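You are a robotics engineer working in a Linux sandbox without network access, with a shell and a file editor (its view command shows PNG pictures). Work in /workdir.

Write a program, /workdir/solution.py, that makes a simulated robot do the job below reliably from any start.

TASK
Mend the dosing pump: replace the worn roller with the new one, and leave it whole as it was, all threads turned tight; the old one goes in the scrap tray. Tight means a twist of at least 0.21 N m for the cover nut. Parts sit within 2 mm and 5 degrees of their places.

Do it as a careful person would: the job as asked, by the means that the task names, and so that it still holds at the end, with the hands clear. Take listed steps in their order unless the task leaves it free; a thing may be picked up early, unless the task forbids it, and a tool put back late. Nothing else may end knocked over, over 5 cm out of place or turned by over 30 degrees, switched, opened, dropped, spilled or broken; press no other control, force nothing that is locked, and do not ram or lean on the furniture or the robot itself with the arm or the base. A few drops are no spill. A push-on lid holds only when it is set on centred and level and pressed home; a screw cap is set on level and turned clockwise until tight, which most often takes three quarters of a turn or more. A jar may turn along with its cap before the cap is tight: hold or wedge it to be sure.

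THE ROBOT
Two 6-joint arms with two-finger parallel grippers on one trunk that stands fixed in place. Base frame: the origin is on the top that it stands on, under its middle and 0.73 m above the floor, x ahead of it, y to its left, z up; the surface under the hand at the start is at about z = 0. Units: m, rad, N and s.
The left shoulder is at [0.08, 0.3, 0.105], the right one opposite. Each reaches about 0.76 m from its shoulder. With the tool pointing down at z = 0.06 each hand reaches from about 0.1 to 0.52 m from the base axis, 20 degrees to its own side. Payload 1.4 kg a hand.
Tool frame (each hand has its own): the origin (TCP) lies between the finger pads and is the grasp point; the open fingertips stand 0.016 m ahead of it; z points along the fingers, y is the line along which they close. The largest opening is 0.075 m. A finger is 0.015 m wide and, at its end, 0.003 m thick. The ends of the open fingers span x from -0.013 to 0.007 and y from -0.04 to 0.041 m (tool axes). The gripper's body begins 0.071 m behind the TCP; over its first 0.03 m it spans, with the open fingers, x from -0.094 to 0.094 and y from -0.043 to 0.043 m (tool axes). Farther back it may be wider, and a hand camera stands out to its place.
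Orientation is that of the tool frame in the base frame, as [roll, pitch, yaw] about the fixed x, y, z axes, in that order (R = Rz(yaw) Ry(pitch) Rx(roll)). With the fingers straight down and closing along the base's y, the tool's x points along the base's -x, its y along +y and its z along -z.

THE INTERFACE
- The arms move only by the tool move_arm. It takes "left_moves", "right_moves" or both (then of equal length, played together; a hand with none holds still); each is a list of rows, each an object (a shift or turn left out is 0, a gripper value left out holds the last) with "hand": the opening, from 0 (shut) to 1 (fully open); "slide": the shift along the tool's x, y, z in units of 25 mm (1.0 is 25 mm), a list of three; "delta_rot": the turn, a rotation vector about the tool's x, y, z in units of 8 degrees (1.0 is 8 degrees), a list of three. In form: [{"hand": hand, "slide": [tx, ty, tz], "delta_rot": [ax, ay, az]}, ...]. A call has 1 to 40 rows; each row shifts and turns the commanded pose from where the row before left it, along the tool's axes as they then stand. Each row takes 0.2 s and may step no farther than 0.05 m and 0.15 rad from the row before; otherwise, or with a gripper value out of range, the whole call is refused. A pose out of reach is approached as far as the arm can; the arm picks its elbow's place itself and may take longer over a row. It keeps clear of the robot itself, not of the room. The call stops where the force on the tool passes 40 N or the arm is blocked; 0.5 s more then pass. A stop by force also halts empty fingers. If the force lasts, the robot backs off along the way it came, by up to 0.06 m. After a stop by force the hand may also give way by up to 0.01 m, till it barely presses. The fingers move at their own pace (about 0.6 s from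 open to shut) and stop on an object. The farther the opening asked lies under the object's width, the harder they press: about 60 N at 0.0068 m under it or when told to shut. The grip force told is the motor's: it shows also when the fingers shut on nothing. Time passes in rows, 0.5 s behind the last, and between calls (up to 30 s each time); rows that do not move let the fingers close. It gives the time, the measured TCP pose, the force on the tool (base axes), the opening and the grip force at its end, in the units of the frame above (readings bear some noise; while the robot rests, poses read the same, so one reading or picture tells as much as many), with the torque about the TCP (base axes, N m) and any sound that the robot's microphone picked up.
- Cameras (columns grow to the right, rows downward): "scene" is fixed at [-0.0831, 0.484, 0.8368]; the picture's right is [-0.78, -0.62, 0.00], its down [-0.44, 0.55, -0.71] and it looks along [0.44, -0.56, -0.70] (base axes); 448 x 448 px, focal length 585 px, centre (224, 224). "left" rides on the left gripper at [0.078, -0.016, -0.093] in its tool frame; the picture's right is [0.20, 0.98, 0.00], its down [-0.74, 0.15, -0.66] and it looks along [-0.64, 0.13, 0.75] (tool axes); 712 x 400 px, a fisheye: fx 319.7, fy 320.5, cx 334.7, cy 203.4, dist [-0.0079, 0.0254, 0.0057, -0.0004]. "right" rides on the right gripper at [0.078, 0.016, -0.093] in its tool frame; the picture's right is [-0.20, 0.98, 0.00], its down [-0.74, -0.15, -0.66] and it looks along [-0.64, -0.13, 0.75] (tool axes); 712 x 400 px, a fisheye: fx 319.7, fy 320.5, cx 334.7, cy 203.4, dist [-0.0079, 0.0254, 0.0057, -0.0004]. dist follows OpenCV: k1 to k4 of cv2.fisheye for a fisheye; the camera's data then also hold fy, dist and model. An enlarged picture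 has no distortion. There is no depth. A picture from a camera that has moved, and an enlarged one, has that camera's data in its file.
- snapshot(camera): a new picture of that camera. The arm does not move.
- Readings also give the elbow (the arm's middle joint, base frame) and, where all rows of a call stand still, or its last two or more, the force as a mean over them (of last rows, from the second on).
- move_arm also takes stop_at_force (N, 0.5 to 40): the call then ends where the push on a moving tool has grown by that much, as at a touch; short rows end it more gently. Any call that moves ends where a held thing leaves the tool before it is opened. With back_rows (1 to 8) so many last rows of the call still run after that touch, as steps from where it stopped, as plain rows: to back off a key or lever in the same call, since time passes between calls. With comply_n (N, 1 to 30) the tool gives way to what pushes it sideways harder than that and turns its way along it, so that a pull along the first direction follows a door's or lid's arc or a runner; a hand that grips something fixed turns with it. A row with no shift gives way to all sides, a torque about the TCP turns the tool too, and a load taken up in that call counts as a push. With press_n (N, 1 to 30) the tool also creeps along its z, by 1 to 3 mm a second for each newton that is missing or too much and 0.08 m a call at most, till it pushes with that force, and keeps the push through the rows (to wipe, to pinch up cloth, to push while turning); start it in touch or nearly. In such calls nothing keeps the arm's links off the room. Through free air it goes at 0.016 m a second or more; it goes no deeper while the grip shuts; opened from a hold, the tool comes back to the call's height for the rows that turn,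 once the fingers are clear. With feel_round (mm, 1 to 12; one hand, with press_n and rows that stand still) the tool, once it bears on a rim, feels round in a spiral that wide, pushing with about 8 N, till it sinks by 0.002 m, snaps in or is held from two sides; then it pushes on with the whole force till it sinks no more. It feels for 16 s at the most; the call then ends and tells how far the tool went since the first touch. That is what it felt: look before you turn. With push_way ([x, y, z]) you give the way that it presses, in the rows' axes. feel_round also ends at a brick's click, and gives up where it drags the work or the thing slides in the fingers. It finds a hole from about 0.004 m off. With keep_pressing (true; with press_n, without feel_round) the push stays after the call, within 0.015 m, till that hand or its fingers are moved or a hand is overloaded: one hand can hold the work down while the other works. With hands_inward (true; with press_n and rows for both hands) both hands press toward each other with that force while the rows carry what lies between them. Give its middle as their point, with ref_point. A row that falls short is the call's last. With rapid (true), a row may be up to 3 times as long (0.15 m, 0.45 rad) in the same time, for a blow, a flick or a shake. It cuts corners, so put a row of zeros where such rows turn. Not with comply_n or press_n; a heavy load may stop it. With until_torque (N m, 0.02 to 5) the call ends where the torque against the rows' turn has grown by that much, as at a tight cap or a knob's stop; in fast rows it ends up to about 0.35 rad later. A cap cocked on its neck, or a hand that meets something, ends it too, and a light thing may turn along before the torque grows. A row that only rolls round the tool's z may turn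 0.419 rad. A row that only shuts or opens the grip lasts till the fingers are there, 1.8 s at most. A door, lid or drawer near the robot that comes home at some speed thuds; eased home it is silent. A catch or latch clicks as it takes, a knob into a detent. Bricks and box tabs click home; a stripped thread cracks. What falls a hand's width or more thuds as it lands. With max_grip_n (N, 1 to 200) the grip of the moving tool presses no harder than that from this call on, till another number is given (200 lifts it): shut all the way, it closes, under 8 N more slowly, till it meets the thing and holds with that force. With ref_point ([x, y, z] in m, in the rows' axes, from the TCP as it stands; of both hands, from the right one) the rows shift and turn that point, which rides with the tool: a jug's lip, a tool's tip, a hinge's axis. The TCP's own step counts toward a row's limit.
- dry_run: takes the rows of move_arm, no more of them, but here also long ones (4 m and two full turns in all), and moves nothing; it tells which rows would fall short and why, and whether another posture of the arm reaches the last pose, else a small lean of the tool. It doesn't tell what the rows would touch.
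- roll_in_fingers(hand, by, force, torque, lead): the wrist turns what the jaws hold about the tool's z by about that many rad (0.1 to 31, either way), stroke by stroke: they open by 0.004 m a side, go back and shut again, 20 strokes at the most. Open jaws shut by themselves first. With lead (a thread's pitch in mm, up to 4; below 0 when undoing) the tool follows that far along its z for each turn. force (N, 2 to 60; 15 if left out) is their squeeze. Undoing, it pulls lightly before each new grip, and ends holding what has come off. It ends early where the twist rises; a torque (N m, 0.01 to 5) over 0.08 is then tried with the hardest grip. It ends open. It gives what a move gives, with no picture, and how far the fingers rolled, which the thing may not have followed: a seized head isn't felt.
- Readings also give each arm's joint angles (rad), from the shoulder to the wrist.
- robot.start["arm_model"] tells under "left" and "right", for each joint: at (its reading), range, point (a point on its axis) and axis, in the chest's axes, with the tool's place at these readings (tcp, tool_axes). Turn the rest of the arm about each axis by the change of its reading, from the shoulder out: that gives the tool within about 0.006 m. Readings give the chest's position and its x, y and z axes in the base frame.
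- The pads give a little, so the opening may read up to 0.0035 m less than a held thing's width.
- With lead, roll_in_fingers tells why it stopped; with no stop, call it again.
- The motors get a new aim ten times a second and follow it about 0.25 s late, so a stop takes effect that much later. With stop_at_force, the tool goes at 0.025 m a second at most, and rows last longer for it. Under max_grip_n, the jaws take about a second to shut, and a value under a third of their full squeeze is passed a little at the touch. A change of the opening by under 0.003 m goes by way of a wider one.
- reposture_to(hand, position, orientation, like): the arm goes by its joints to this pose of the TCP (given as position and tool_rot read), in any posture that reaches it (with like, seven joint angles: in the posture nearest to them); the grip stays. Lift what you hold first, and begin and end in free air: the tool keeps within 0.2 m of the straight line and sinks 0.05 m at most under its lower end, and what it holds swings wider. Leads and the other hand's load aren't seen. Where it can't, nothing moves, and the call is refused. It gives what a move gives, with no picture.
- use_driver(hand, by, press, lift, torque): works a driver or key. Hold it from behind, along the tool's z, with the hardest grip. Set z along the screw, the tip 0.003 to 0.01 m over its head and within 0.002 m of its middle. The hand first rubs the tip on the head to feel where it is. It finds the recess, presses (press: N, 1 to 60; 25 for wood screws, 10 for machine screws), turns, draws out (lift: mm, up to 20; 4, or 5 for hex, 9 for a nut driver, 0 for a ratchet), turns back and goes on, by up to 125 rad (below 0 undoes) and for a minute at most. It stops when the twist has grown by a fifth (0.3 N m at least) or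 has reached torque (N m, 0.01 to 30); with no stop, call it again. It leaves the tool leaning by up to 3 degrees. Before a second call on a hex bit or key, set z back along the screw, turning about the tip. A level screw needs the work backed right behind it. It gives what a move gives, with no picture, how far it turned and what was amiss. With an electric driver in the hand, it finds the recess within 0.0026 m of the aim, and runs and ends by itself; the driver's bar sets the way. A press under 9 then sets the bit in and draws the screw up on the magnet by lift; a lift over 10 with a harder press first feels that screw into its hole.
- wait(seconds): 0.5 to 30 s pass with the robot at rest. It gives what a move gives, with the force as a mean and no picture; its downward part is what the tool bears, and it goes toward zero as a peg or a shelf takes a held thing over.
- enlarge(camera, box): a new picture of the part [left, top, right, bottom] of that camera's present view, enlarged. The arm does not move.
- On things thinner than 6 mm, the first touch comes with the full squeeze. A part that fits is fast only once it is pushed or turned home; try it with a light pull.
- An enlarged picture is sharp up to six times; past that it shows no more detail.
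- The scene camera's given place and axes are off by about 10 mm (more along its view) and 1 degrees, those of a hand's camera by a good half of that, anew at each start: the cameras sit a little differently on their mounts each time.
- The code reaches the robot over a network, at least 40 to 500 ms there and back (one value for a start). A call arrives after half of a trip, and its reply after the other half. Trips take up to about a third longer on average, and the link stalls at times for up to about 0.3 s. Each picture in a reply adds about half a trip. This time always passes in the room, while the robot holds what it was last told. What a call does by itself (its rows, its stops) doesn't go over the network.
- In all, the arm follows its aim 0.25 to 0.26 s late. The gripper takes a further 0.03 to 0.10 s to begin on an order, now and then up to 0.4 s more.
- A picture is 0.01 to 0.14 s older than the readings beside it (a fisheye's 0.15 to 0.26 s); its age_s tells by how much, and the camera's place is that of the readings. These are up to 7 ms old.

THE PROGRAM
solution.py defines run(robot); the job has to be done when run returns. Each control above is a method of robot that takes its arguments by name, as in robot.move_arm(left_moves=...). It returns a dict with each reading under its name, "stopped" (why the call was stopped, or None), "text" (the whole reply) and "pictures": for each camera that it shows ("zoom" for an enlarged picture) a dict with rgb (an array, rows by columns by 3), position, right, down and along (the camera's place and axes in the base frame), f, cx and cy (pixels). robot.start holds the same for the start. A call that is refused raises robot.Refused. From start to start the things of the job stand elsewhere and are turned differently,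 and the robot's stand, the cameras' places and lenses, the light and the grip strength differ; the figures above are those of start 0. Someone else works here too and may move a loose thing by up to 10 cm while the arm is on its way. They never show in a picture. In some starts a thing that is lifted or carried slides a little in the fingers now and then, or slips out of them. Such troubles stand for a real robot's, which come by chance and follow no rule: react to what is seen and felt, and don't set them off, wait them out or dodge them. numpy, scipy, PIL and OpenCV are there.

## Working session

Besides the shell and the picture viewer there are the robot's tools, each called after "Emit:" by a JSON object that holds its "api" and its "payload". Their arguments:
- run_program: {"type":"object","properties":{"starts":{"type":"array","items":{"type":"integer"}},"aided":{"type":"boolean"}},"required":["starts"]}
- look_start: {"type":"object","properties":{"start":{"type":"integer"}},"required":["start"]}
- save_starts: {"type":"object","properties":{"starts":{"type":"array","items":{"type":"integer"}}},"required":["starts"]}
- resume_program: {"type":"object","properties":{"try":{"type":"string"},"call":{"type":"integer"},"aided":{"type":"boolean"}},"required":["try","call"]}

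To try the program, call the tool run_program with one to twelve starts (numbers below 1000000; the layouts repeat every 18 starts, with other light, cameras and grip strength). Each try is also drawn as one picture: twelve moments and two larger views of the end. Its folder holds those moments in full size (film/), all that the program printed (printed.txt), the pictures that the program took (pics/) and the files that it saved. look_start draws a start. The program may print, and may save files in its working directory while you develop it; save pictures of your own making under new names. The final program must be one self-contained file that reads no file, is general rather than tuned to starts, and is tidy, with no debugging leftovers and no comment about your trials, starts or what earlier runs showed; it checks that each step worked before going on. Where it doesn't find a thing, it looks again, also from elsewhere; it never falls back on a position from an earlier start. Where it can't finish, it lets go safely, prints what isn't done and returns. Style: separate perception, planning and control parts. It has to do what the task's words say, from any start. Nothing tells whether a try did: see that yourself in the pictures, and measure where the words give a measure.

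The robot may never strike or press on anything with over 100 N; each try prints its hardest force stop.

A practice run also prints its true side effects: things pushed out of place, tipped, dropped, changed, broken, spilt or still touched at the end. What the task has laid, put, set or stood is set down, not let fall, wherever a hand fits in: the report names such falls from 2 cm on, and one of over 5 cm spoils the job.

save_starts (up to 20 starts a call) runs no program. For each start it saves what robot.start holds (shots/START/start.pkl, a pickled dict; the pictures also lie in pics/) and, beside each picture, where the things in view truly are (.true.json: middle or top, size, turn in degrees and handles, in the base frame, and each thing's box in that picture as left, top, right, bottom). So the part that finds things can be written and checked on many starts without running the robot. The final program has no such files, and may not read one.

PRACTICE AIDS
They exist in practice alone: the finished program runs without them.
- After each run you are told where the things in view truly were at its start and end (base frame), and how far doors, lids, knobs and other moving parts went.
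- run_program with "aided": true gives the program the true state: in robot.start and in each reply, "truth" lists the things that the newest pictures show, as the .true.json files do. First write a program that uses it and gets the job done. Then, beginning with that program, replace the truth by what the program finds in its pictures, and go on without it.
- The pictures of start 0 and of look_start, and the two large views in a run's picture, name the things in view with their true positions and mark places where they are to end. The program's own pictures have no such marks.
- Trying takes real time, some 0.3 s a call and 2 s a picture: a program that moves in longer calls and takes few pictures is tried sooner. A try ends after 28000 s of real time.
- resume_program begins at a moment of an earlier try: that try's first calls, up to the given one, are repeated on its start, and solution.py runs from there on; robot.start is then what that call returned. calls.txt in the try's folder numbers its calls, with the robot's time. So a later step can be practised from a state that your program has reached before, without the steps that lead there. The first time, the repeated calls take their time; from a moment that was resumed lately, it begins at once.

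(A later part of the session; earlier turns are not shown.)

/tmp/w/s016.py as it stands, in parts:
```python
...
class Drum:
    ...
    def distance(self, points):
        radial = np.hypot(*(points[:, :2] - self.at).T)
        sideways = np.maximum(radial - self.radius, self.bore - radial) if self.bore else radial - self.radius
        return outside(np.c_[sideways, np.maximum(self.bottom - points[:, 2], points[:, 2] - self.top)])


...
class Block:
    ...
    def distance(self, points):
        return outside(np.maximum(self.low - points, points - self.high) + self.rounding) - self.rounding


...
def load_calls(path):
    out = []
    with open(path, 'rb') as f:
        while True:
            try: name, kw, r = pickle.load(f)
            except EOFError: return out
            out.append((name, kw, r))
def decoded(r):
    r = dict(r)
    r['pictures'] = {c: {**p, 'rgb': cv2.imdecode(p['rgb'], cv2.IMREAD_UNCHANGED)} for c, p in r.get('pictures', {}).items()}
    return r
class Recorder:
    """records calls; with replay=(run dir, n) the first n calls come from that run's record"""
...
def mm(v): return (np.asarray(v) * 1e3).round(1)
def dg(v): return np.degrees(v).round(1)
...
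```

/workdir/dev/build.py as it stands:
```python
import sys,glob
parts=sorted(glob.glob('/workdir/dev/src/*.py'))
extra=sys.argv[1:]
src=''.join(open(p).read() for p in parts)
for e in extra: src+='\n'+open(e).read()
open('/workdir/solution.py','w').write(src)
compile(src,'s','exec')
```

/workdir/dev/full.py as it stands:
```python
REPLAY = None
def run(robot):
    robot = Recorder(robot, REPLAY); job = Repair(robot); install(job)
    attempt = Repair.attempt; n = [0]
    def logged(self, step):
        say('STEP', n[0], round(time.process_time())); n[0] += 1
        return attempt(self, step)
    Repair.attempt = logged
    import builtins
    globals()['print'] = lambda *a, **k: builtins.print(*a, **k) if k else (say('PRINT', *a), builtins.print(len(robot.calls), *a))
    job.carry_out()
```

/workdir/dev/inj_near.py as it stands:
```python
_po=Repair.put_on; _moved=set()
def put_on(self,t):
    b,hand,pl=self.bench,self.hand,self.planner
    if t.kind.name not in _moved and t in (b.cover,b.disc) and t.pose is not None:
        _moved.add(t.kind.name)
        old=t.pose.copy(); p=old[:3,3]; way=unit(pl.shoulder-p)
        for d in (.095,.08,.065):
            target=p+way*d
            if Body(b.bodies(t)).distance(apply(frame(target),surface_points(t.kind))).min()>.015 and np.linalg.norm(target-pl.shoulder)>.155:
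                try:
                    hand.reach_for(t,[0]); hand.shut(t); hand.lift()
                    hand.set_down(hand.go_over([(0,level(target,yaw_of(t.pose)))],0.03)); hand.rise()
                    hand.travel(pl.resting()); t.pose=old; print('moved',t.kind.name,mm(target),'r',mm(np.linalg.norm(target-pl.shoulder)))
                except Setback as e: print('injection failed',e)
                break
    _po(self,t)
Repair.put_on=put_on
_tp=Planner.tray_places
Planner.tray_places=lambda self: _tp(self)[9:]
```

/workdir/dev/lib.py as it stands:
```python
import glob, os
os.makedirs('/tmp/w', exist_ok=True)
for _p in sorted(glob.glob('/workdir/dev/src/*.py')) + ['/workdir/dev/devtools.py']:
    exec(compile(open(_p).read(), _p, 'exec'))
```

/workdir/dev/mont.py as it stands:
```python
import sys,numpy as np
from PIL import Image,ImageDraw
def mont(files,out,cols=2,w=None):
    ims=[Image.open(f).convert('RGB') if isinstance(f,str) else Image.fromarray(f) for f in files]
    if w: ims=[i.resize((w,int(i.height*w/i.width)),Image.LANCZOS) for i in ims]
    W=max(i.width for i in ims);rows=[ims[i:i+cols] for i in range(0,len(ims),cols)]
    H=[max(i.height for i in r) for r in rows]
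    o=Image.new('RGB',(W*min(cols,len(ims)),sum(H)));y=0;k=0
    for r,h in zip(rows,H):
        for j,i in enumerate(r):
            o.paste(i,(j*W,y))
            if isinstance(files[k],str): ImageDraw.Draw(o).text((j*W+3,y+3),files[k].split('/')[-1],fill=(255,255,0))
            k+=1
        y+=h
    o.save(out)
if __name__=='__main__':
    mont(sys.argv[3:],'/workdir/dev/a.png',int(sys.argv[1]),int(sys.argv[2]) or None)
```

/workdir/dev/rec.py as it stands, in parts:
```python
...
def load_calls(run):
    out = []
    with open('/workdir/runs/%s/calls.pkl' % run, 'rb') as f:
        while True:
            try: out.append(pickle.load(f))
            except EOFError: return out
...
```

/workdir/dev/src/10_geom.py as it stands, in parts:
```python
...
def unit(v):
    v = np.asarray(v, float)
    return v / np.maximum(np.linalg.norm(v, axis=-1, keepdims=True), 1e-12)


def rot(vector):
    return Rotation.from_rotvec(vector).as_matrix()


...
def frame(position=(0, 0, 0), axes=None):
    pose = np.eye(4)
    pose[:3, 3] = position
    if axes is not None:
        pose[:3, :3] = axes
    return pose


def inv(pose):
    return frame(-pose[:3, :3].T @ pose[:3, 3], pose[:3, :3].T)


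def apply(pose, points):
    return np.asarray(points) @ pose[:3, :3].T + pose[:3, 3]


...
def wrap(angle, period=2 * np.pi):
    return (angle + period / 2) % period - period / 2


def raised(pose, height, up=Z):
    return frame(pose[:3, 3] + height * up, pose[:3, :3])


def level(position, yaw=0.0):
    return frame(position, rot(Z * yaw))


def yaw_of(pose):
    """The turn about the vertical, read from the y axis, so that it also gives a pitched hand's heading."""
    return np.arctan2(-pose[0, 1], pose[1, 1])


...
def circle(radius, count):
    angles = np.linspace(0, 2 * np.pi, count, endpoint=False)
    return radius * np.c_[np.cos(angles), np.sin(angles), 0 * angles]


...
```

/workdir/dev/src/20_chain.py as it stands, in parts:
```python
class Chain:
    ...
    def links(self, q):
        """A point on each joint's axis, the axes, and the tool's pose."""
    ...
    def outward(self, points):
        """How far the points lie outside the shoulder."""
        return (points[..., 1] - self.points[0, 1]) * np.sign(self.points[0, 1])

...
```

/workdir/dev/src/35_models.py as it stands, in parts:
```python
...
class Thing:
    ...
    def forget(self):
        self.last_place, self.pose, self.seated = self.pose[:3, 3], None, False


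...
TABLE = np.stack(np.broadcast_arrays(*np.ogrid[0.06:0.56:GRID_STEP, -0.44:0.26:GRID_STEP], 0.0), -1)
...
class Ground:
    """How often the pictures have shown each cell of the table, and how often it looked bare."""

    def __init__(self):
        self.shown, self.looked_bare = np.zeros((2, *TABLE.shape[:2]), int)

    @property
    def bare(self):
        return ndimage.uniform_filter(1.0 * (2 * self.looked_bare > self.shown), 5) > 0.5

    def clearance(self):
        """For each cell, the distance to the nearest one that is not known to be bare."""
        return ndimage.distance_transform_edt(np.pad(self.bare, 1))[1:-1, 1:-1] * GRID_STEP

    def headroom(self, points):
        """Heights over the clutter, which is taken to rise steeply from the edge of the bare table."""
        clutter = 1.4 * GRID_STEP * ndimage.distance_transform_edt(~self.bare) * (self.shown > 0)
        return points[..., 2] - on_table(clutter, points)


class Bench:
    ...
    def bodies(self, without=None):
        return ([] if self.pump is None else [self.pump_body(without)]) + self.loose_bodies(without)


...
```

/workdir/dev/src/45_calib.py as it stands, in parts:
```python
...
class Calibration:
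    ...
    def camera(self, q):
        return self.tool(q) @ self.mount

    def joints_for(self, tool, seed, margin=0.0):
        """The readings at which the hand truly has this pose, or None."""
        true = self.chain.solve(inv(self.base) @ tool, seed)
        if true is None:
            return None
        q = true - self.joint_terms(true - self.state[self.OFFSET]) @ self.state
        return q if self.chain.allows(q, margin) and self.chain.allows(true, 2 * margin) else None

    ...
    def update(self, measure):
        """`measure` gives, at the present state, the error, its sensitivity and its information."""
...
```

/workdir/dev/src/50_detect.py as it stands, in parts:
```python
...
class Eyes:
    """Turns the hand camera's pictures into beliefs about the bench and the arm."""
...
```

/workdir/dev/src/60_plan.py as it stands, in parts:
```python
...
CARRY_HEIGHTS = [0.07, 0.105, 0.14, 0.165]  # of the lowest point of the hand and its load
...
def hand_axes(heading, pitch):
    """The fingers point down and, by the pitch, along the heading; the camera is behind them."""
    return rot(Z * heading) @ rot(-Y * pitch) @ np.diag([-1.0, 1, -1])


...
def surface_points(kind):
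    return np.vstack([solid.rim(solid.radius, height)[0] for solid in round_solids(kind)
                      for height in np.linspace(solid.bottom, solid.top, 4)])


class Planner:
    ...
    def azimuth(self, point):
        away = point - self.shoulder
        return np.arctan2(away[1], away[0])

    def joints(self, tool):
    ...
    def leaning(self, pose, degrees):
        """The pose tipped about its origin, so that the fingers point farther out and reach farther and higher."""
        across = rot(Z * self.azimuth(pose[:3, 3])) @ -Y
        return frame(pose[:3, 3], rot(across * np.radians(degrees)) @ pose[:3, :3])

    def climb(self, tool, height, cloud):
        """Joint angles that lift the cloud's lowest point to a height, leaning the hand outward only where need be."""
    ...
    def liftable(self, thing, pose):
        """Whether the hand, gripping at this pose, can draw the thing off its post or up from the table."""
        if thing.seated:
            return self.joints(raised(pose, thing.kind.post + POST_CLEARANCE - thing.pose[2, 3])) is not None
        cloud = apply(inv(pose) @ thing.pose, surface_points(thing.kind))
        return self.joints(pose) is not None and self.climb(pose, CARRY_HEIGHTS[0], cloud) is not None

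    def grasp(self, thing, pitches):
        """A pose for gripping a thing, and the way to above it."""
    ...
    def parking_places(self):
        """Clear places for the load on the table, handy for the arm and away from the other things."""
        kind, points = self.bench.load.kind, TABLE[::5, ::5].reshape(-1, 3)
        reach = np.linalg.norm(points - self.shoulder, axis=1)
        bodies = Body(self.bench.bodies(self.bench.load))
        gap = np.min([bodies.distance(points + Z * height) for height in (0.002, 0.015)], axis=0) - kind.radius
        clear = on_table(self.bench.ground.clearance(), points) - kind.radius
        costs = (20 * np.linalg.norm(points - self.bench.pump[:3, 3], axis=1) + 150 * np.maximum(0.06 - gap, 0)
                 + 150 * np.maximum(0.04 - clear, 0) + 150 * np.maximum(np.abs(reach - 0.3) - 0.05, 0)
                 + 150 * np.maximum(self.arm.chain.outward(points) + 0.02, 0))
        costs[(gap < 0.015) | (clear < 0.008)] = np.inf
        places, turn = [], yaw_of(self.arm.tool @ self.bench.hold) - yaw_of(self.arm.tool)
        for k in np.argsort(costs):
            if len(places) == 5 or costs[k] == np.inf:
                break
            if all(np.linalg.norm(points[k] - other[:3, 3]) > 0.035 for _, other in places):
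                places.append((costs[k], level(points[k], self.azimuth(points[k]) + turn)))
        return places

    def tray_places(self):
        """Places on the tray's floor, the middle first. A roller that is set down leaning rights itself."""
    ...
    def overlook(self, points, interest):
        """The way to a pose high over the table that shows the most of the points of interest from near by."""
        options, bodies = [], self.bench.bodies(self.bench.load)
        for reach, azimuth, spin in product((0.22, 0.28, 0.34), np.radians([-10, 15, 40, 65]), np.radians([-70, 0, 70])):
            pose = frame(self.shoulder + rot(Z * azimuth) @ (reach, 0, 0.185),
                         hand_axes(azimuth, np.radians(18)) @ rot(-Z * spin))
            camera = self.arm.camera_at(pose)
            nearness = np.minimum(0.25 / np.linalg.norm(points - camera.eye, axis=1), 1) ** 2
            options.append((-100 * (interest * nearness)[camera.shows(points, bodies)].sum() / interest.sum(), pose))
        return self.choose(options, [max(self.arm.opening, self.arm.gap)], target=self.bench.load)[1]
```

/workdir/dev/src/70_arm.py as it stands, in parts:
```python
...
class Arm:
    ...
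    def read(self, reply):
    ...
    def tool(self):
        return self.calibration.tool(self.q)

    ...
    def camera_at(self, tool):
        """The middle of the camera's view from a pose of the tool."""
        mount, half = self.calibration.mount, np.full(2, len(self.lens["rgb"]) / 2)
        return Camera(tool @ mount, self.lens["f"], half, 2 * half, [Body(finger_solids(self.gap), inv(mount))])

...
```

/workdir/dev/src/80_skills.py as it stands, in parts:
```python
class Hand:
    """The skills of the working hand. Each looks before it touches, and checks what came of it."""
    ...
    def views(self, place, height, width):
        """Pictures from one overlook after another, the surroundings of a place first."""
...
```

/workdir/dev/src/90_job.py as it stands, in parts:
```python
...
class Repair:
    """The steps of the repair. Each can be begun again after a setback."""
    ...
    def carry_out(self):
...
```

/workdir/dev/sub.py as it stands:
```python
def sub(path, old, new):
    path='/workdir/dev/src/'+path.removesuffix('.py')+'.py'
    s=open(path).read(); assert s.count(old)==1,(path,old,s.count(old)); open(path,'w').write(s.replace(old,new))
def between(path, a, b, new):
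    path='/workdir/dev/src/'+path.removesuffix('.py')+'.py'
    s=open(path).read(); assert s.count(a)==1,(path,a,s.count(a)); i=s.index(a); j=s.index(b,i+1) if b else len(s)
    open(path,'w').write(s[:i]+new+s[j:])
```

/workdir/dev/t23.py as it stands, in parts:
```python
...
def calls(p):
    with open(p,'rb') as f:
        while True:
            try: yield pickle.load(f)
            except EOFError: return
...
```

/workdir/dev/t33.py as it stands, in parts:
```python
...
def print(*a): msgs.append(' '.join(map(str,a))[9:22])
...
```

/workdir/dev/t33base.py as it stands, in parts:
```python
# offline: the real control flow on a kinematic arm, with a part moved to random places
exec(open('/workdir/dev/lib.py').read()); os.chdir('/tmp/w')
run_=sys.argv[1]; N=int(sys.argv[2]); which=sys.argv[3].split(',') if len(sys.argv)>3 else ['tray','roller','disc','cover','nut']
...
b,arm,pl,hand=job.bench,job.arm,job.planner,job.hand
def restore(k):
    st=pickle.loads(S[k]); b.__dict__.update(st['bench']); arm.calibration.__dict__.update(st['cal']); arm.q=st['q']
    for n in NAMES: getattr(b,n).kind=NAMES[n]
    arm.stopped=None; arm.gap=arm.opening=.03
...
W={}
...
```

```bash
cd /workdir/dev; ls /workdir/runs/030_start58/pics | sed -n '1,3p'; cat > t36.py <<'EOF'
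exec(open('/workdir/dev/lib.py').read())
from mont import mont
C=load_calls('/workdir/runs/%s/calls.pkl'%sys.argv[1]); a,b=int(sys.argv[2]),int(sys.argv[3]); ims=[]
for n in range(a,b+1):
    if C[n][0]=='enlarge':
        im=np.ascontiguousarray(decoded(C[n][2])['pictures']['zoom']['rgb']); cv2.putText(im,str(n),(10,40),0,1.3,(255,255,0),3); ims.append(im)
mont(ims,'/workdir/dev/a.png',int(sys.argv[4]) if len(sys.argv)>4 else 5,int(sys.argv[5]) if len(sys.argv)>5 else 380)
EOF
python3 t36.py 030_start58 243 272
```

```text
000_left.json
000_left.png
000_right.json
```

View /workdir/dev/a.png

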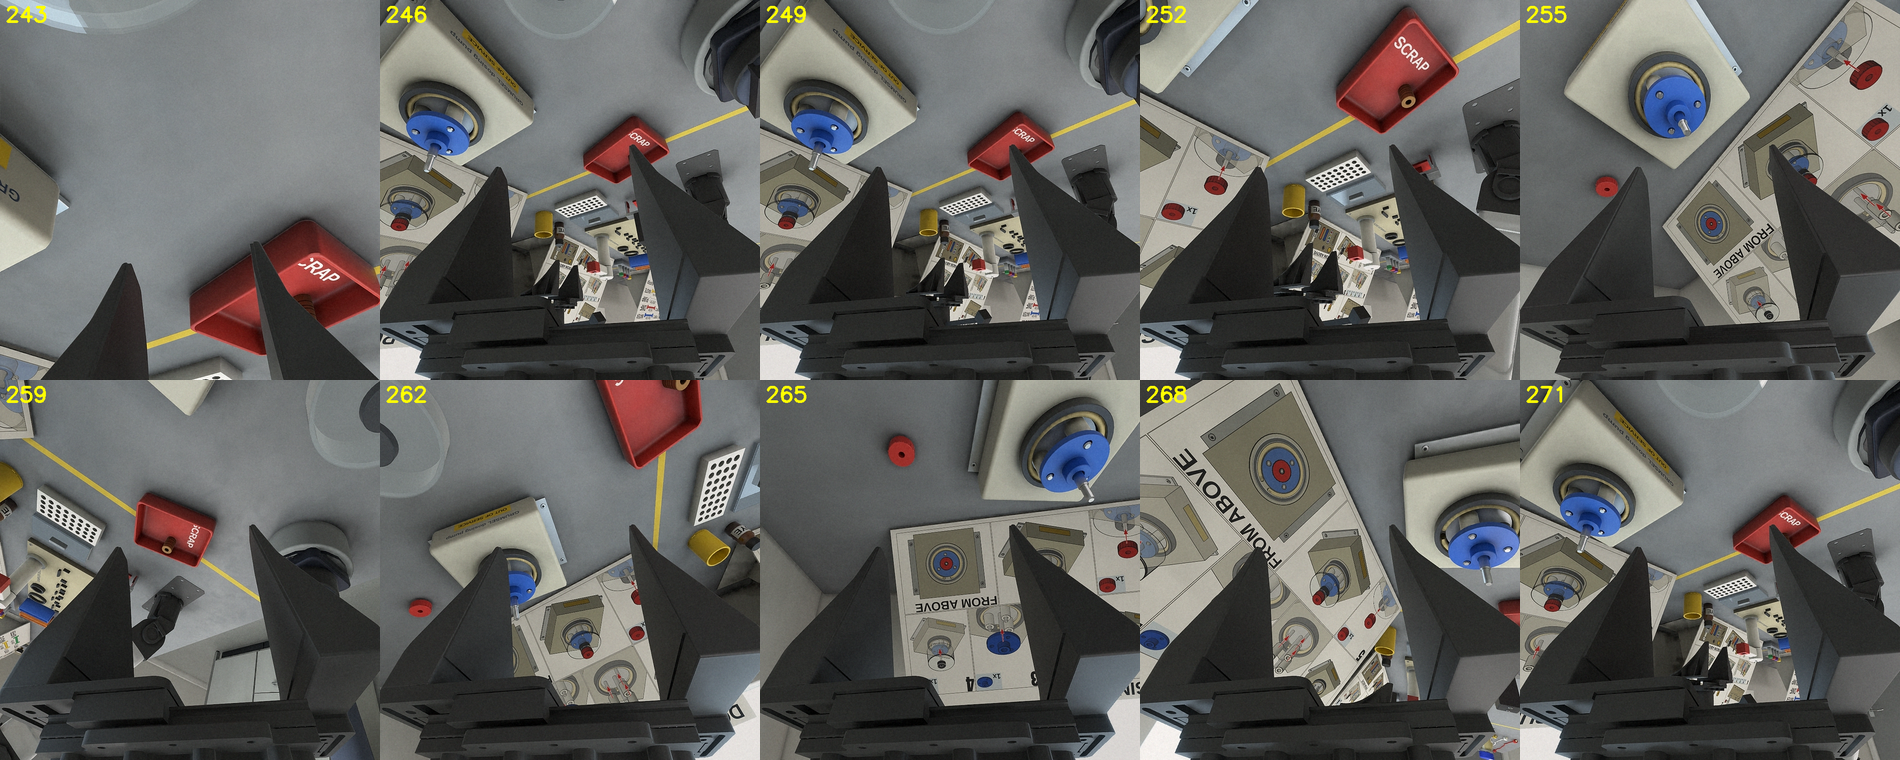

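```bash
cd /workdir/dev; cat > t37.py <<'EOF'
exec(open('/workdir/dev/lib.py').read()); os.chdir('/tmp/w')
exec(open('/workdir/dev/inj_near.py').read())
robot=Recorder(None,('030_start52',10000)); job=Repair(robot); b,arm,pl=job.bench,job.arm,job.planner
class Done(BaseException): pass
go=Hand.go_over
def go_over(self,*a):
    if len(robot.calls)>=320: raise Done
    return go(self,*a)
Hand.go_over=go_over
try: job.carry_out()
except Done: pass
cloud=pl.cloud(arm.gap); print(arm.q,arm.tool[:3,3],pl.azimuth(arm.tool[:3,3]))
for h in (.04,.06,.07,.08):
  for d in (-10,-5,0,5,10):
    t=pl.leaning(arm.tool,d); t=raised(t,h-apply(t,cloud)[:,2].min()); q=arm.calibration.joints_for(t,arm.q,.02)
    if q is None: print(h,d,'none',end=' | '); continue
    sh,_,el,*_=arm.chain.links(q)[0]; print(h,d,mm(sh[0]-el[0]),mm(arm.chain.outward(el)),q[3].round(2),end=' | ')
  print()
EOF
python3 t37.py 2>&1 | tail -6
```

```text
Setback: the cover is not where it was.
[ 0.3701 -0.3185  2.1981  1.3179  1.9968  1.681 ] [ 0.2345 -0.266   0.0951] 0.20113033443777675
0.04 -10 none | 0.04 -5 40.2 15.0 1.45 | 0.04 0 59.1 22.9 1.39 | 0.04 5 77.5 31.3 1.34 | 0.04 10 95.1 40.2 1.3 | 
0.06 -10 none | 0.06 -5 none | 0.06 0 58.5 22.7 1.46 | 0.06 5 76.2 30.8 1.42 | 0.06 10 93.2 39.4 1.38 | 
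0.07 -10 none | 0.07 -5 none | 0.07 0 57.6 22.3 1.5 | 0.07 5 75.1 30.3 1.46 | 0.07 10 91.7 38.8 1.42 | 
0.08 -10 none | 0.08 -5 none | 0.08 0 none | 0.08 5 73.6 29.7 1.5 | 0.08 10 90.0 38.0 1.45 | 
```

```bash
cd /workdir/dev; cat > /tmp/e.py <<'EOF'
from sub import *
sub('60_plan','''        cloud = apply(inv(pose) @ thing.pose, surface_points(thing.kind))
        return self.joints(pose) is not None and self.climb(pose, CARRY_HEIGHTS[0], cloud) is not None
''','''        cloud = apply(inv(pose) @ thing.pose, surface_points(thing.kind))
        nearer = frame(self.MARGIN * unit(self.shoulder - pose[:3, 3] * [1, 1, 0])) @ pose
        return self.joints(pose) is not None and self.climb(nearer, CARRY_HEIGHTS[0] + self.MARGIN, cloud) is not None
''')
sub('60_plan','''"""Whether the hand, gripping at this pose, can draw the thing off its post or up from the table."""''',
 '''"""Whether the hand, gripping at this pose, can draw the thing off its post, or off the table with reach to spare."""''')
sub('60_plan','''        places, turn = [], yaw_of(self.arm.tool @ self.bench.hold) - yaw_of(self.arm.tool)
''','''        load = self.arm.tool @ self.bench.hold
        places, turn = [], yaw_of(load) - yaw_of(self.arm.tool)
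''')
sub('60_plan','''                places.append((costs[k], level(points[k], self.azimuth(points[k]) + turn)))
        return places
''','''                places.append((costs[k], level(points[k], self.azimuth(points[k]) + turn)))
        below = level(load[:3, 3] * [1, 1, 0], yaw_of(load))
        return places + [(100, below)] * bool(bodies.distance(apply(below, surface_points(kind))).min() > 0.003)
''')
sub('60_plan','''"""Clear places for the load on the table, handy for the arm and away from the other things."""''',
 '''"""Clear places for the load on the table, handy for the arm and away from the things; last, right below it."""''')
sub('60_plan','''        for reach, azimuth, spin in product((0.22, 0.28, 0.34), np.radians([-10, 15, 40, 65]), np.radians([-70, 0, 70])):
            pose = frame(self.shoulder + rot(Z * azimuth) @ (reach, 0, 0.185),
                         hand_axes(azimuth, np.radians(18)) @ rot(-Z * spin))
''','''        stances = [(0, reach, 0.185, 18) for reach in (0.22, 0.28, 0.34)] + [(12, 0.18, 0.15, 0)]
        for (cost, reach, height, pitch), azimuth, spin in product(stances, np.radians([-10, 15, 40, 65]),
                                                                   np.radians([-70, 0, 70])):
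            pose = frame(self.shoulder + rot(Z * azimuth) @ (reach, 0, height),
                         hand_axes(azimuth, np.radians(pitch)) @ rot(-Z * spin))
''')
sub('60_plan','''            options.append((-100 * (interest * nearness)[camera.shows(points, bodies)].sum() / interest.sum(), pose))
''','''            gain = (interest * nearness)[camera.shows(points, bodies)].sum() / interest.sum()
            options.append((cost - 100 * gain, pose))
''')
EOF
PYTHONPATH=. python3 /tmp/e.py; cat > t38.py <<'EOF'
# coverage of the search views
exec(open('/workdir/dev/t33base.py').read())
from mont import mont
class V:
    def __init__(s): s.c=arm.camera_at(arm.tool)
    def shows(s,*a): return s.c.shows(*a)
Eyes.look=lambda s,*a: V()
ims=[]
for k in ('cover','disc','nut','roller'):
    restore(k); W.update(leaf=1,side=0,mast=1,ex=1,ey=1); t=getattr(b,k); t.forget(); first=np.full(TABLE.shape[:2],0); L=[]
    for n,v in enumerate(hand.views(t.last_place,t.kind.patch[0],.1)):
        ring=np.all([v.shows((TABLE[::2,::2]+Z*t.kind.patch[0]+d).reshape(-1,3),b.bodies()).reshape(TABLE[::2,::2].shape[:2]) for d in circle(t.kind.patch[1]*1.5,4)],axis=0)
        ring=np.kron(ring,np.ones((2,2)))[:first.shape[0],:first.shape[1]]>0
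        first[(first==0)&ring]=n+1; L.append((round(arm.tool[2,3],2),round(dg(pl.azimuth(arm.tool[:3,3]))),round(dg(wrap(yaw_of(arm.tool)-pl.azimuth(arm.tool[:3,3]))))))
    print(k,L,{k:round(v*1e3) for k,v in W.items()})
    im=np.array([(0,0,0),(0,200,0),(120,200,0),(200,200,0),(220,150,0),(230,90,0),(230,0,0),(200,0,120),(150,0,200)],np.uint8)[first]
    im[np.abs(np.linalg.norm((TABLE-t.last_place)[...,:2],axis=2)-.1)<.001]=255; im[np.abs(np.linalg.norm((TABLE-pl.shoulder)[...,:2],axis=2)-.15)<.001]=(0,255,255)
    ims.append(np.ascontiguousarray(im[::-1,::-1]))
mont(ims,'/tmp/w/cov_%s.png'%run_,4)
EOF
for s in 58 52 61; do python3 t38.py 025_start$s 1 2>&1 | tail -4 | sed 's/np.float64//g'; done; python3 mont.py 1 0 /tmp/w/cov_025_start{58,52,61}.png
```

```text
cover [((0.18), 65, 0), ((0.15), 65, 0), ((0.18), 65, 69), ((0.15), 40, 70), ((0.18), 40, -69), ((0.15), 65, 70), ((0.18), 65, 0), ((0.15), 40, -70)] {'leaf': 165, 'side': -298, 'mast': 49, 'ex': 15, 'ey': -350}
disc [((0.18), 15, -69), ((0.18), 15, 69), ((0.15), 15, 0), ((0.19), 15, 0), ((0.18), 40, -69), ((0.18), 65, -69), ((0.18), 15, 69), ((0.18), 15, -69)] {'leaf': 110, 'side': -355, 'mast': 60, 'ex': 6, 'ey': -320}
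nut [((0.18), 15, -69), ((0.15), 15, 0), ((0.15), 15, -70), ((0.18), 15, 69), ((0.15), 40, -70), ((0.18), 65, -69), ((0.18), 15, 0), ((0.18), 65, 69)] {'leaf': 156, 'side': -373, 'mast': 61, 'ex': 6, 'ey': -328}
roller [((0.18), 65, -69), ((0.18), 65, 69), ((0.18), 65, -69), ((0.18), 65, 69), ((0.18), 40, 69), ((0.18), 15, 69), ((0.18), 65, 0), ((0.18), 15, -69)] {'leaf': 158, 'side': -355, 'mast': 30, 'ex': 28, 'ey': -350}
cover [((0.19), 15, 0), ((0.15), 15, 0), ((0.18), 15, 0), ((0.15), 40, -70), ((0.19), -10, 0), ((0.18), 40, 0), ((0.18), 65, -69), ((0.15), 15, -70)] {'leaf': 172, 'side': -431, 'mast': 57, 'ex': 5, 'ey': -325}
disc [((0.18), 65, -69), ((0.15), 65, 0), ((0.18), 65, 69), ((0.18), 40, -69), ((0.19), 65, 0), ((0.18), 15, -69), ((0.18), 65, -69), ((0.18), 40, 69)] {'leaf': 189, 'side': -360, 'mast': 52, 'ex': 27, 'ey': -351}
nut [((0.19), 65, 0), ((0.15), 65, 0), ((0.18), 65, -69), ((0.18), 65, 69), ((0.18), 15, -69), ((0.18), 65, -69), ((0.18), 65, 69), ((0.18), 15, 69)] {'leaf': 172, 'side': -360, 'mast': 46, 'ex': 36, 'ey': -351}
roller [((0.18), 65, 69), ((0.18), 65, -69), ((0.18), 65, 69), ((0.18), 65, -69), ((0.18), 40, 69), ((0.18), 65, 0), ((0.18), 15, -69), ((0.18), 65, 0)] {'leaf': 137, 'side': -360, 'mast': 46, 'ex': 27, 'ey': -351}
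cover [((0.18), 15, 0), ((0.15), 15, -70), ((0.15), 15, 0), ((0.15), -10, 0), ((0.15), 40, -70), ((0.18), 40, -69), ((0.18), 65, 0), ((0.18), -10, 0)] {'leaf': 159, 'side': -424, 'mast': 93, 'ex': 5, 'ey': -351}
disc [((0.18), 65, 69), ((0.19), 65, 0), ((0.15), 65, 0), ((0.18), 65, 69), ((0.18), 65, -69), ((0.18), 65, -69), ((0.18), 15, -69), ((0.18), 65, 69)] {'leaf': 143, 'side': -354, 'mast': 57, 'ex': 37, 'ey': -351}
nut [((0.15), 65, 0), ((0.18), 65, 69), ((0.15), 65, 70), ((0.18), 65, 0), ((0.15), 65, -70), ((0.18), 65, -69), ((0.18), 15, -69), ((0.19), 65, 0)] {'leaf': 143, 'side': -354, 'mast': 53, 'ex': 28, 'ey': -350}
roller [((0.18), 65, -69), ((0.18), 65, 69), ((0.18), 65, 0), ((0.18), 15, 69), ((0.18), 65, -69), ((0.18), 65, 69), ((0.18), 15, -69), ((0.18), 15, 69)] {'leaf': 138, 'side': -354, 'mast': 56, 'ex': 33, 'ey': -351}
```

View /workdir/dev/a.png

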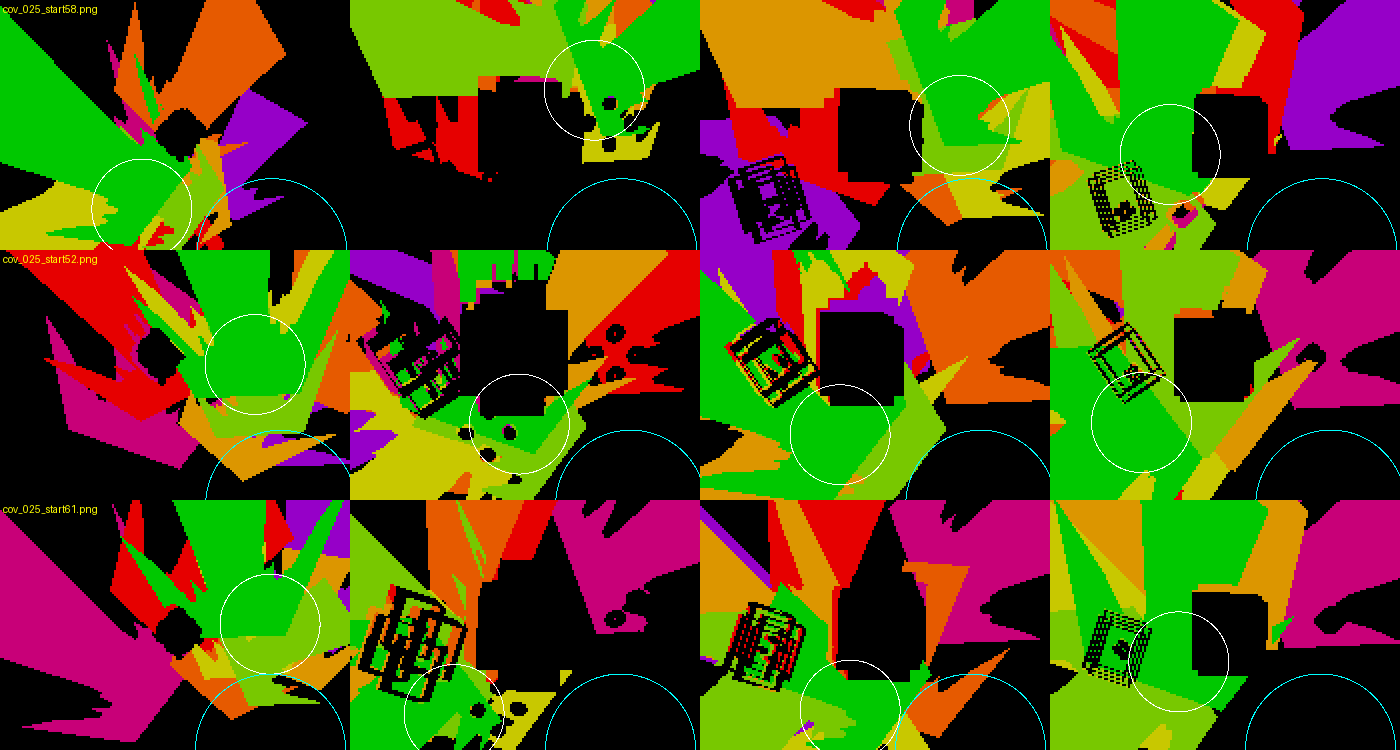

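```bash
cd /workdir/dev; cat > t39.py <<'EOF'
exec(open('/workdir/dev/lib.py').read()); os.makedirs('/tmp/w/%s'%sys.argv[1],exist_ok=True); os.chdir('/tmp/w/%s'%sys.argv[1])
robot=Recorder(None,(sys.argv[1],10000)); job=Repair(robot); diffs=[]
def keep(name,kw,r):
    n=len(robot.calls)+1; old=robot.old[n][1]
    if name=='move_arm':
        a,c=(np.array([[m['hand'],*m['slide'],*m['delta_rot']] for m in k['right_moves']]) for k in (kw,old))
        if a.shape!=c.shape or np.abs(a-c).max()>.02: diffs.append(n)
robot.keep=keep
try: job.carry_out()
except (SystemExit,AssertionError) as e: print('ended',e)
print('RES',sys.argv[1],len(robot.calls),len(diffs),diffs[:8])
EOF
time (cat /tmp/w/runs.txt | OMP_NUM_THREADS=1 OPENBLAS_NUM_THREADS=1 timeout 570 xargs -P 2 -I{} sh -c 'python3 t39.py {} 2>&1 | grep -a "RES\|ended\|Error"')
```

```text
The pump is mended.
RES 025_start51 496 0 []
The pump is mended.
RES 025_start50 490 0 []
The pump is mended.
RES 025_start52 506 0 []
The pump is mended.
RES 025_start53 529 0 []
The pump is mended.
RES 025_start54 508 0 []
The pump is mended.
RES 025_start55 550 0 []
The pump is mended.
RES 025_start56 448 0 []
The pump is mended.
RES 025_start57 445 0 []
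The pump is mended.
RES 025_start58 449 0 []
The pump is mended.
RES 025_start59 499 1 [285]
The pump is mended.
RES 025_start60 454 78 [10, 12, 19, 22, 27, 28, 29, 33]
The pump is mended.
RES 025_start61 443 0 []
real	5m11.578s
user	9m47.294s
sys	0m4.673s
```

```bash
cd /workdir/dev; python3 - <<'EOF'
s=open('inj_near.py').read()
s=s.replace("t in (b.cover,b.disc) and","t in (b.cover,b.disc,b.nut,b.roller) and").split("_tp=")[0]
open('inj_near.py','w').write(s)
EOF
python3 build.py devtools.py trace.py inj_near.py full.py
```

```text
(no output)
```

Emit:
{"api": "run_program", "payload": {"starts": [52,58,56,60,54,57], "aided": true}}

```text
start 52: the program ran to its end; ended at 1140 s after 655 calls; force stops 0; side effects: none; picture: runs/031_start52/film.png
truly, at the start (base frame, m): roller middle [0.215, 0.082, 0.012], turned -96.0 degrees; roller middle [0.345, -0.077, 0.061], turned -90.0 degrees; rotor disc middle [0.335, -0.06, 0.082], turned -90.0 degrees; pump cover middle [0.335, -0.06, 0.077], turned -90.0 degrees; cover nut middle [0.335, -0.06, 0.117], turned -90.0 degrees; worn roller middle [0.315, -0.06, 0.061], turned -90.0 degrees; scrap top [0.326, 0.104, 0.004], turned -55.0 degrees; assay plate middle [0.355, 0.265, 0.009], turned -90.0 degrees; waste cup middle [0.465, 0.27, 0.028], turned -90.0 degrees; dye vial middle [0.468, 0.34, 0.031], turned -90.0 degrees; plate cover middle [0.365, 0.352, 0.011], turned -90.0 degrees; swing arm middle [0.405, 0.45, 0.12], turned to 0.0 degrees (shut 0.0, open 90.0); plate gripper middle [0.235, 0.335, 0.062], turned 90.0 degrees; scrap tray middle [0.326, 0.104, 0.014], turned -55.0 degrees; pump leaflet middle [0.579, -0.04, 0.133], turned -82.0 degrees; deck leaflet middle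 [0.594, 0.582, 0.133], turned -90.0 degrees
truly, at the end (base frame, m): roller middle [0.315, -0.06, 0.061], turned -168.0 degrees; roller middle [0.345, -0.077, 0.061], turned -90.0 degrees; rotor disc middle [0.335, -0.06, 0.082], turned 150.0 degrees; pump cover middle [0.336, -0.06, 0.077], turned -124.0 degrees; cover nut middle [0.335, -0.06, 0.117], turned -138.0 degrees; worn roller middle [0.309, 0.092, 0.016], turned -41.0 degrees; scrap top [0.326, 0.104, 0.004], turned -55.0 degrees; assay plate middle [0.355, 0.265, 0.009], turned -90.0 degrees; waste cup middle [0.465, 0.27, 0.028], turned -90.0 degrees; dye vial middle [0.468, 0.34, 0.031], turned -90.0 degrees; plate cover middle [0.365, 0.352, 0.011], turned -90.0 degrees; swing arm middle [0.405, 0.45, 0.12], turned to 0.0 degrees (shut 0.0, open 90.0); plate gripper middle [0.235, 0.335, 0.062], turned 90.0 degrees; scrap tray middle [0.326, 0.104, 0.014], turned -55.0 degrees; deck leaflet middle [0.594, 0.582, 0.133], turned -90.0 degrees; pump leaflet middle [0.579, -0.04, 0.133], turned -82.0 degrees
truly, parts that move: swing arm turns from 0 (shut) to 90 (open) degrees: 0 at the start, 0 to 0 on the way, 0 at the end
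212 moved new roller [187.6  16.6   0. ] r 348.1
215 Setback: the new roller is not where it was.
276 moved rotor disc [ 151.3 -165.9    1.1] r 170.9
279 Setback: the rotor disc is not where it was.
335 moved cover [ 236.5 -268.4   -1.1] r 190.1
338 Setback: the cover is not where it was.
353 Setback: there is no clear way for the hand.
414 moved cover nut [ 148.1 -106.     2. ] r 220.6
417 Setback: the cover nut is not where it was.
653 The cover nut is down and held a twist of 0.46 N m.
655 The pump is mended.

start 58: the program ran to its end; ended at 868 s after 506 calls; force stops 0; side effects: none; picture: runs/031_start58/film.png
truly, at the start (base frame, m): roller middle [0.252, 0.011, 0.012], turned 112.0 degrees; roller middle [0.295, -0.127, 0.061], turned -90.0 degrees; roller middle [0.295, -0.093, 0.061], turned -90.0 degrees; rotor disc middle [0.285, -0.11, 0.082], turned -90.0 degrees; pump cover middle [0.285, -0.11, 0.077], turned -90.0 degrees; cover nut middle [0.285, -0.11, 0.117], turned -90.0 degrees; worn roller middle [0.265, -0.11, 0.061], turned -90.0 degrees; scrap top [0.156, 0.094, 0.004], turned 108.0 degrees; dye vial middle [0.418, 0.29, 0.031], turned -90.0 degrees; swing arm middle [0.355, 0.4, 0.12], turned to 0.0 degrees (shut 0.0, open 90.0); waste cup middle [0.415, 0.22, 0.028], turned -90.0 degrees; plate cover middle [0.315, 0.302, 0.011], turned -90.0 degrees; assay plate middle [0.305, 0.215, 0.009], turned -90.0 degrees; plate gripper middle [0.185, 0.285, 0.062], turned 90.0 degrees; pump leaflet middle [0.508, -0.073, 0.133], turned -79.0 degrees; deck leaflet middle [0.544, 0.532, 0.133], turned -90.0 degrees
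truly, at the end (base frame, m): roller middle [0.265, -0.11, 0.061], turned 51.0 degrees; roller middle [0.295, -0.127, 0.061], turned -90.0 degrees; roller middle [0.295, -0.093, 0.061], turned -90.0 degrees; rotor disc middle [0.285, -0.11, 0.082], turned -90.0 degrees; pump cover middle [0.285, -0.11, 0.077], turned -64.0 degrees; cover nut middle [0.285, -0.11, 0.117], turned 160.0 degrees; worn roller middle [0.14, 0.088, 0.016], turned -41.0 degrees; scrap top [0.156, 0.094, 0.004], turned 108.0 degrees; dye vial middle [0.418, 0.29, 0.031], turned -90.0 degrees; swing arm middle [0.355, 0.4, 0.12], turned to 0.0 degrees (shut 0.0, open 90.0); waste cup middle [0.415, 0.22, 0.028], turned -90.0 degrees; plate cover middle [0.315, 0.302, 0.011], turned -90.0 degrees; assay plate middle [0.305, 0.215, 0.009], turned -90.0 degrees; plate gripper middle [0.185, 0.285, 0.062], turned 90.0 degrees; deck leaflet middle [0.544, 0.532, 0.133], turned -90.0 degrees; pump leaflet middle [0.508, -0.073, 0.133], turned -79.0 degrees
truly, parts that move: swing arm turns from 0 (shut) to 90 (open) degrees: 0 at the start, 0 to 0 on the way, 0 at the end
224 injection failed the cover slipped out of the fingers
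280 moved cover nut [ 213.5 -270.    -0.3] r 162.4
283 Setback: the cover nut is not where it was.
504 The cover nut is down and held a twist of 0.48 N m.
506 The pump is mended.

start 56: the program ran to its end; ended at 778 s after 422 calls; force stops 0; side effects: none; picture: runs/031_start56/film.png
truly, at the start (base frame, m): roller middle [0.333, -0.248, 0.012], turned 76.0 degrees; roller middle [0.295, -0.127, 0.061], turned -90.0 degrees; roller middle [0.295, -0.093, 0.061], turned -90.0 degrees; rotor disc middle [0.285, -0.11, 0.082], turned -90.0 degrees; pump cover middle [0.285, -0.11, 0.077], turned -90.0 degrees; cover nut middle [0.285, -0.11, 0.117], turned -90.0 degrees; worn roller middle [0.265, -0.11, 0.061], turned -90.0 degrees; scrap top [0.286, 0.081, 0.004], turned -124.0 degrees; dye vial middle [0.418, 0.29, 0.031], turned -90.0 degrees; swing arm middle [0.355, 0.4, 0.12], turned to 0.0 degrees (shut 0.0, open 90.0); waste cup middle [0.415, 0.22, 0.028], turned -90.0 degrees; plate cover middle [0.315, 0.302, 0.011], turned -90.0 degrees; assay plate middle [0.305, 0.215, 0.009], turned -90.0 degrees; plate gripper middle [0.185, 0.285, 0.062], turned 90.0 degrees; pump leaflet middle [0.509, -0.088, 0.133], turned -86.0 degrees; scrap tray middle [0.286, 0.081, 0.014], turned -124.0 degrees
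truly, at the end (base frame, m): roller middle [0.265, -0.11, 0.061], turned 68.0 degrees; roller middle [0.295, -0.127, 0.061], turned -90.0 degrees; roller middle [0.295, -0.093, 0.061], turned -90.0 degrees; rotor disc middle [0.284, -0.11, 0.082], turned -90.0 degrees; pump cover middle [0.127, -0.06, 0.032], turned -60.0 degrees; cover nut middle [0.137, -0.061, 0.008], turned -126.0 degrees; worn roller middle [0.28, 0.072, 0.016], turned -33.0 degrees; scrap top [0.286, 0.081, 0.004], turned -124.0 degrees; dye vial middle [0.418, 0.29, 0.031], turned -90.0 degrees; swing arm middle [0.355, 0.4, 0.12], turned to 0.0 degrees (shut 0.0, open 90.0); waste cup middle [0.415, 0.22, 0.028], turned -90.0 degrees; plate cover middle [0.315, 0.302, 0.011], turned -90.0 degrees; assay plate middle [0.305, 0.215, 0.009], turned -90.0 degrees; plate gripper middle [0.185, 0.285, 0.062], turned 90.0 degrees; scrap tray middle [0.286, 0.081, 0.014], turned -124.0 degrees; deck leaflet middle [0.544, 0.532, 0.133], turned -90.0 degrees
truly, parts that move: swing arm turns from 0 (shut) to 90 (open) degrees: 0 at the start, 0 to 0 on the way, 0 at the end
181 moved new roller [ 244.4 -262.3   -0.1] r 188.2
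184 Setback: the new roller is not where it was.
229 moved rotor disc [ 290.2 -237.1   -0.7] r 239.0
232 Setback: the rotor disc is not where it was.
287 moved cover [119.5 -59.9   2.1] r 253.1
290 Setback: the cover is not where it was.
317 Setback: the cover was not found.
342 Setback: the cover was not found.
369 Setback: the cover was not found.
395 Setback: the cover was not found.
420 Setback: the cover was not found.
422 Not done: put back the cover; put back and tighten the cover nut.

start 60: the program ran to its end; ended at 956 s after 528 calls; force stops 0; side effects: none; picture: runs/031_start60/film.png
truly, at the start (base frame, m): roller middle [0.381, -0.038, 0.012], turned 102.0 degrees; roller middle [0.345, -0.177, 0.061], turned -90.0 degrees; roller middle [0.345, -0.143, 0.061], turned -90.0 degrees; rotor disc middle [0.335, -0.16, 0.082], turned -90.0 degrees; pump cover middle [0.335, -0.16, 0.077], turned -90.0 degrees; cover nut middle [0.335, -0.16, 0.117], turned -90.0 degrees; worn roller middle [0.315, -0.16, 0.061], turned -90.0 degrees; scrap top [0.19, 0.069, 0.004], turned -152.0 degrees; plate cover middle [0.365, 0.252, 0.011], turned -90.0 degrees; dye vial middle [0.468, 0.24, 0.031], turned -90.0 degrees; swing arm middle [0.405, 0.35, 0.12], turned to 0.0 degrees (shut 0.0, open 90.0); assay plate middle [0.355, 0.165, 0.009], turned -90.0 degrees; waste cup middle [0.465, 0.17, 0.028], turned -90.0 degrees; plate gripper middle [0.235, 0.235, 0.062], turned 90.0 degrees; pump leaflet middle [0.584, -0.232, 0.133], turned -78.0 degrees; scrap tray middle [0.19, 0.069, 0.014], turned -152.0 degrees
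truly, at the end (base frame, m): roller middle [0.315, -0.16, 0.061], turned 67.0 degrees; roller middle [0.345, -0.177, 0.061], turned -90.0 degrees; roller middle [0.345, -0.143, 0.061], turned -90.0 degrees; rotor disc middle [0.335, -0.16, 0.082], turned -90.0 degrees; pump cover middle [0.336, -0.16, 0.077], turned -119.0 degrees; cover nut middle [0.335, -0.16, 0.117], turned 133.0 degrees; worn roller middle [0.204, 0.05, 0.016], turned -1.0 degrees; scrap top [0.19, 0.07, 0.004], turned -152.0 degrees; plate cover middle [0.365, 0.252, 0.011], turned -90.0 degrees; dye vial middle [0.468, 0.24, 0.031], turned -90.0 degrees; swing arm middle [0.405, 0.35, 0.12], turned to 0.0 degrees (shut 0.0, open 90.0); assay plate middle [0.355, 0.165, 0.009], turned -90.0 degrees; waste cup middle [0.465, 0.17, 0.028], turned -90.0 degrees; plate gripper middle [0.235, 0.235, 0.062], turned 90.0 degrees; scrap tray middle [0.19, 0.07, 0.014], turned -152.0 degrees; pump leaflet middle [0.584, -0.232, 0.133], turned -78.0 degrees
truly, parts that move: swing arm turns from 0 (shut) to 90 (open) degrees: 0 at the start, 0 to 0 on the way, 0 at the end
236 moved cover [ 224.5 -303.1   -0.1] r 181.2
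239 Setback: the cover is not where it was.
252 Setback: there is no clear way for the hand.
314 moved cover nut [ 145.8 -138.6    1.2] r 181.3
317 Setback: the cover nut is not where it was.
526 The cover nut is down and held a twist of 0.52 N m.
528 The pump is mended.

start 54: the program ran to its end; ended at 1040 s after 640 calls; force stops 0; side effects: none; picture: runs/031_start54/film.png
truly, at the start (base frame, m): roller middle [0.248, 0.052, 0.012], turned 102.0 degrees; roller middle [0.345, -0.077, 0.061], turned -90.0 degrees; roller middle [0.345, -0.043, 0.061], turned -90.0 degrees; rotor disc middle [0.335, -0.06, 0.082], turned -90.0 degrees; pump cover middle [0.335, -0.06, 0.077], turned -90.0 degrees; cover nut middle [0.335, -0.06, 0.117], turned -90.0 degrees; worn roller middle [0.315, -0.06, 0.061], turned -90.0 degrees; scrap top [0.362, 0.103, 0.004], turned -97.0 degrees; waste cup middle [0.465, 0.27, 0.028], turned -90.0 degrees; assay plate middle [0.355, 0.265, 0.009], turned -90.0 degrees; dye vial middle [0.468, 0.34, 0.031], turned -90.0 degrees; plate cover middle [0.365, 0.352, 0.011], turned -90.0 degrees; swing arm middle [0.405, 0.45, 0.12], turned to 0.0 degrees (shut 0.0, open 90.0); plate gripper middle [0.235, 0.335, 0.062], turned 90.0 degrees; pump leaflet middle [0.568, -0.167, 0.133], turned -85.0 degrees; scrap tray middle [0.362, 0.103, 0.014], turned -97.0 degrees
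truly, at the end (base frame, m): roller middle [0.315, -0.06, 0.061], turned 45.0 degrees; roller middle [0.345, -0.078, 0.061], turned -90.0 degrees; roller middle [0.345, -0.043, 0.061], turned -90.0 degrees; rotor disc middle [0.335, -0.06, 0.082], turned 150.0 degrees; pump cover middle [0.335, -0.06, 0.077], turned -121.0 degrees; cover nut middle [0.335, -0.06, 0.117], turned -159.0 degrees; worn roller middle [0.336, 0.095, 0.016], turned -38.0 degrees; scrap top [0.362, 0.103, 0.004], turned -97.0 degrees; waste cup middle [0.465, 0.27, 0.028], turned -90.0 degrees; assay plate middle [0.355, 0.265, 0.009], turned -90.0 degrees; dye vial middle [0.468, 0.34, 0.031], turned -90.0 degrees; plate cover middle [0.365, 0.352, 0.011], turned -90.0 degrees; swing arm middle [0.405, 0.45, 0.12], turned to 0.0 degrees (shut 0.0, open 90.0); plate gripper middle [0.235, 0.335, 0.062], turned 90.0 degrees; scrap tray middle [0.362, 0.103, 0.014], turned -97.0 degrees; pump leaflet middle [0.568, -0.167, 0.133], turned -85.0 degrees
truly, parts that move: swing arm turns from 0 (shut) to 90 (open) degrees: 0 at the start, 0 to 0 on the way, 0 at the end
240 moved rotor disc [ 165.1 -168.1    0.5] r 183.1
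243 Setback: the rotor disc is not where it was.
256 Setback: there is no clear way for the hand.
317 moved cover [ 246.8 -272.5   -0.5] r 190.2
320 Setback: the cover is not where it was.
334 Setback: there is no clear way for the hand.
398 moved cover nut [ 150.6 -118.3    1.3] r 220.3
401 Setback: the cover nut is not where it was.
638 The cover nut is down and held a twist of 0.49 N m.
640 The pump is mended.

start 57: the program ran to its end; ended at 933 s after 542 calls; force stops 0; side effects: none; picture: runs/031_start57/film.png
truly, at the start (base frame, m): roller middle [0.38, 0.0, 0.012], turned -35.0 degrees; roller middle [0.345, -0.127, 0.061], turned -90.0 degrees; roller middle [0.345, -0.093, 0.061], turned -90.0 degrees; rotor disc middle [0.335, -0.11, 0.082], turned -90.0 degrees; pump cover middle [0.335, -0.11, 0.077], turned -90.0 degrees; cover nut middle [0.335, -0.11, 0.117], turned -90.0 degrees; worn roller middle [0.315, -0.11, 0.061], turned -90.0 degrees; scrap top [0.138, 0.035, 0.004], turned -71.0 degrees; assay plate middle [0.355, 0.215, 0.009], turned -90.0 degrees; waste cup middle [0.465, 0.22, 0.028], turned -90.0 degrees; plate cover middle [0.365, 0.302, 0.011], turned -90.0 degrees; dye vial middle [0.468, 0.29, 0.031], turned -90.0 degrees; plate gripper middle [0.235, 0.285, 0.062], turned 90.0 degrees; swing arm middle [0.405, 0.4, 0.12], turned to 0.0 degrees (shut 0.0, open 90.0); pump leaflet middle [0.576, -0.09, 0.133], turned -96.0 degrees; scrap tray middle [0.138, 0.035, 0.014], turned -71.0 degrees
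truly, at the end (base frame, m): roller middle [0.315, -0.11, 0.061], turned -68.0 degrees; roller middle [0.345, -0.127, 0.061], turned -90.0 degrees; rotor disc middle [0.335, -0.109, 0.082], turned -90.0 degrees; pump cover middle [0.335, -0.11, 0.077], turned -117.0 degrees; cover nut middle [0.335, -0.11, 0.117], turned 152.0 degrees; worn roller middle [0.145, 0.028, 0.016], turned -11.0 degrees; scrap top [0.138, 0.035, 0.004], turned -71.0 degrees; assay plate middle [0.355, 0.215, 0.009], turned -90.0 degrees; waste cup middle [0.465, 0.22, 0.028], turned -90.0 degrees; plate cover middle [0.365, 0.302, 0.011], turned -90.0 degrees; dye vial middle [0.468, 0.29, 0.031], turned -90.0 degrees; plate gripper middle [0.235, 0.285, 0.062], turned 90.0 degrees; swing arm middle [0.405, 0.4, 0.12], turned to 0.0 degrees (shut 0.0, open 90.0); scrap tray middle [0.138, 0.035, 0.014], turned -71.0 degrees; pump leaflet middle [0.576, -0.09, 0.133], turned -96.0 degrees; deck leaflet middle [0.594, 0.532, 0.133], turned -90.0 degrees
truly, parts that move: swing arm turns from 0 (shut) to 90 (open) degrees: 0 at the start, 0 to 0 on the way, 0 at the end
195 Setback: the rotor disc is not where it was.
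246 moved cover [ 156.6 -130.6    1.3] r 158.6
249 Setback: the cover is not where it was.
264 Setback: there is no clear way for the hand.
332 moved cover nut [ 245.4 -251.7    0.2] r 164.8
335 Setback: the cover nut is not where it was.
540 The cover nut is down and held a twist of 0.50 N m.
542 The pump is mended.
```

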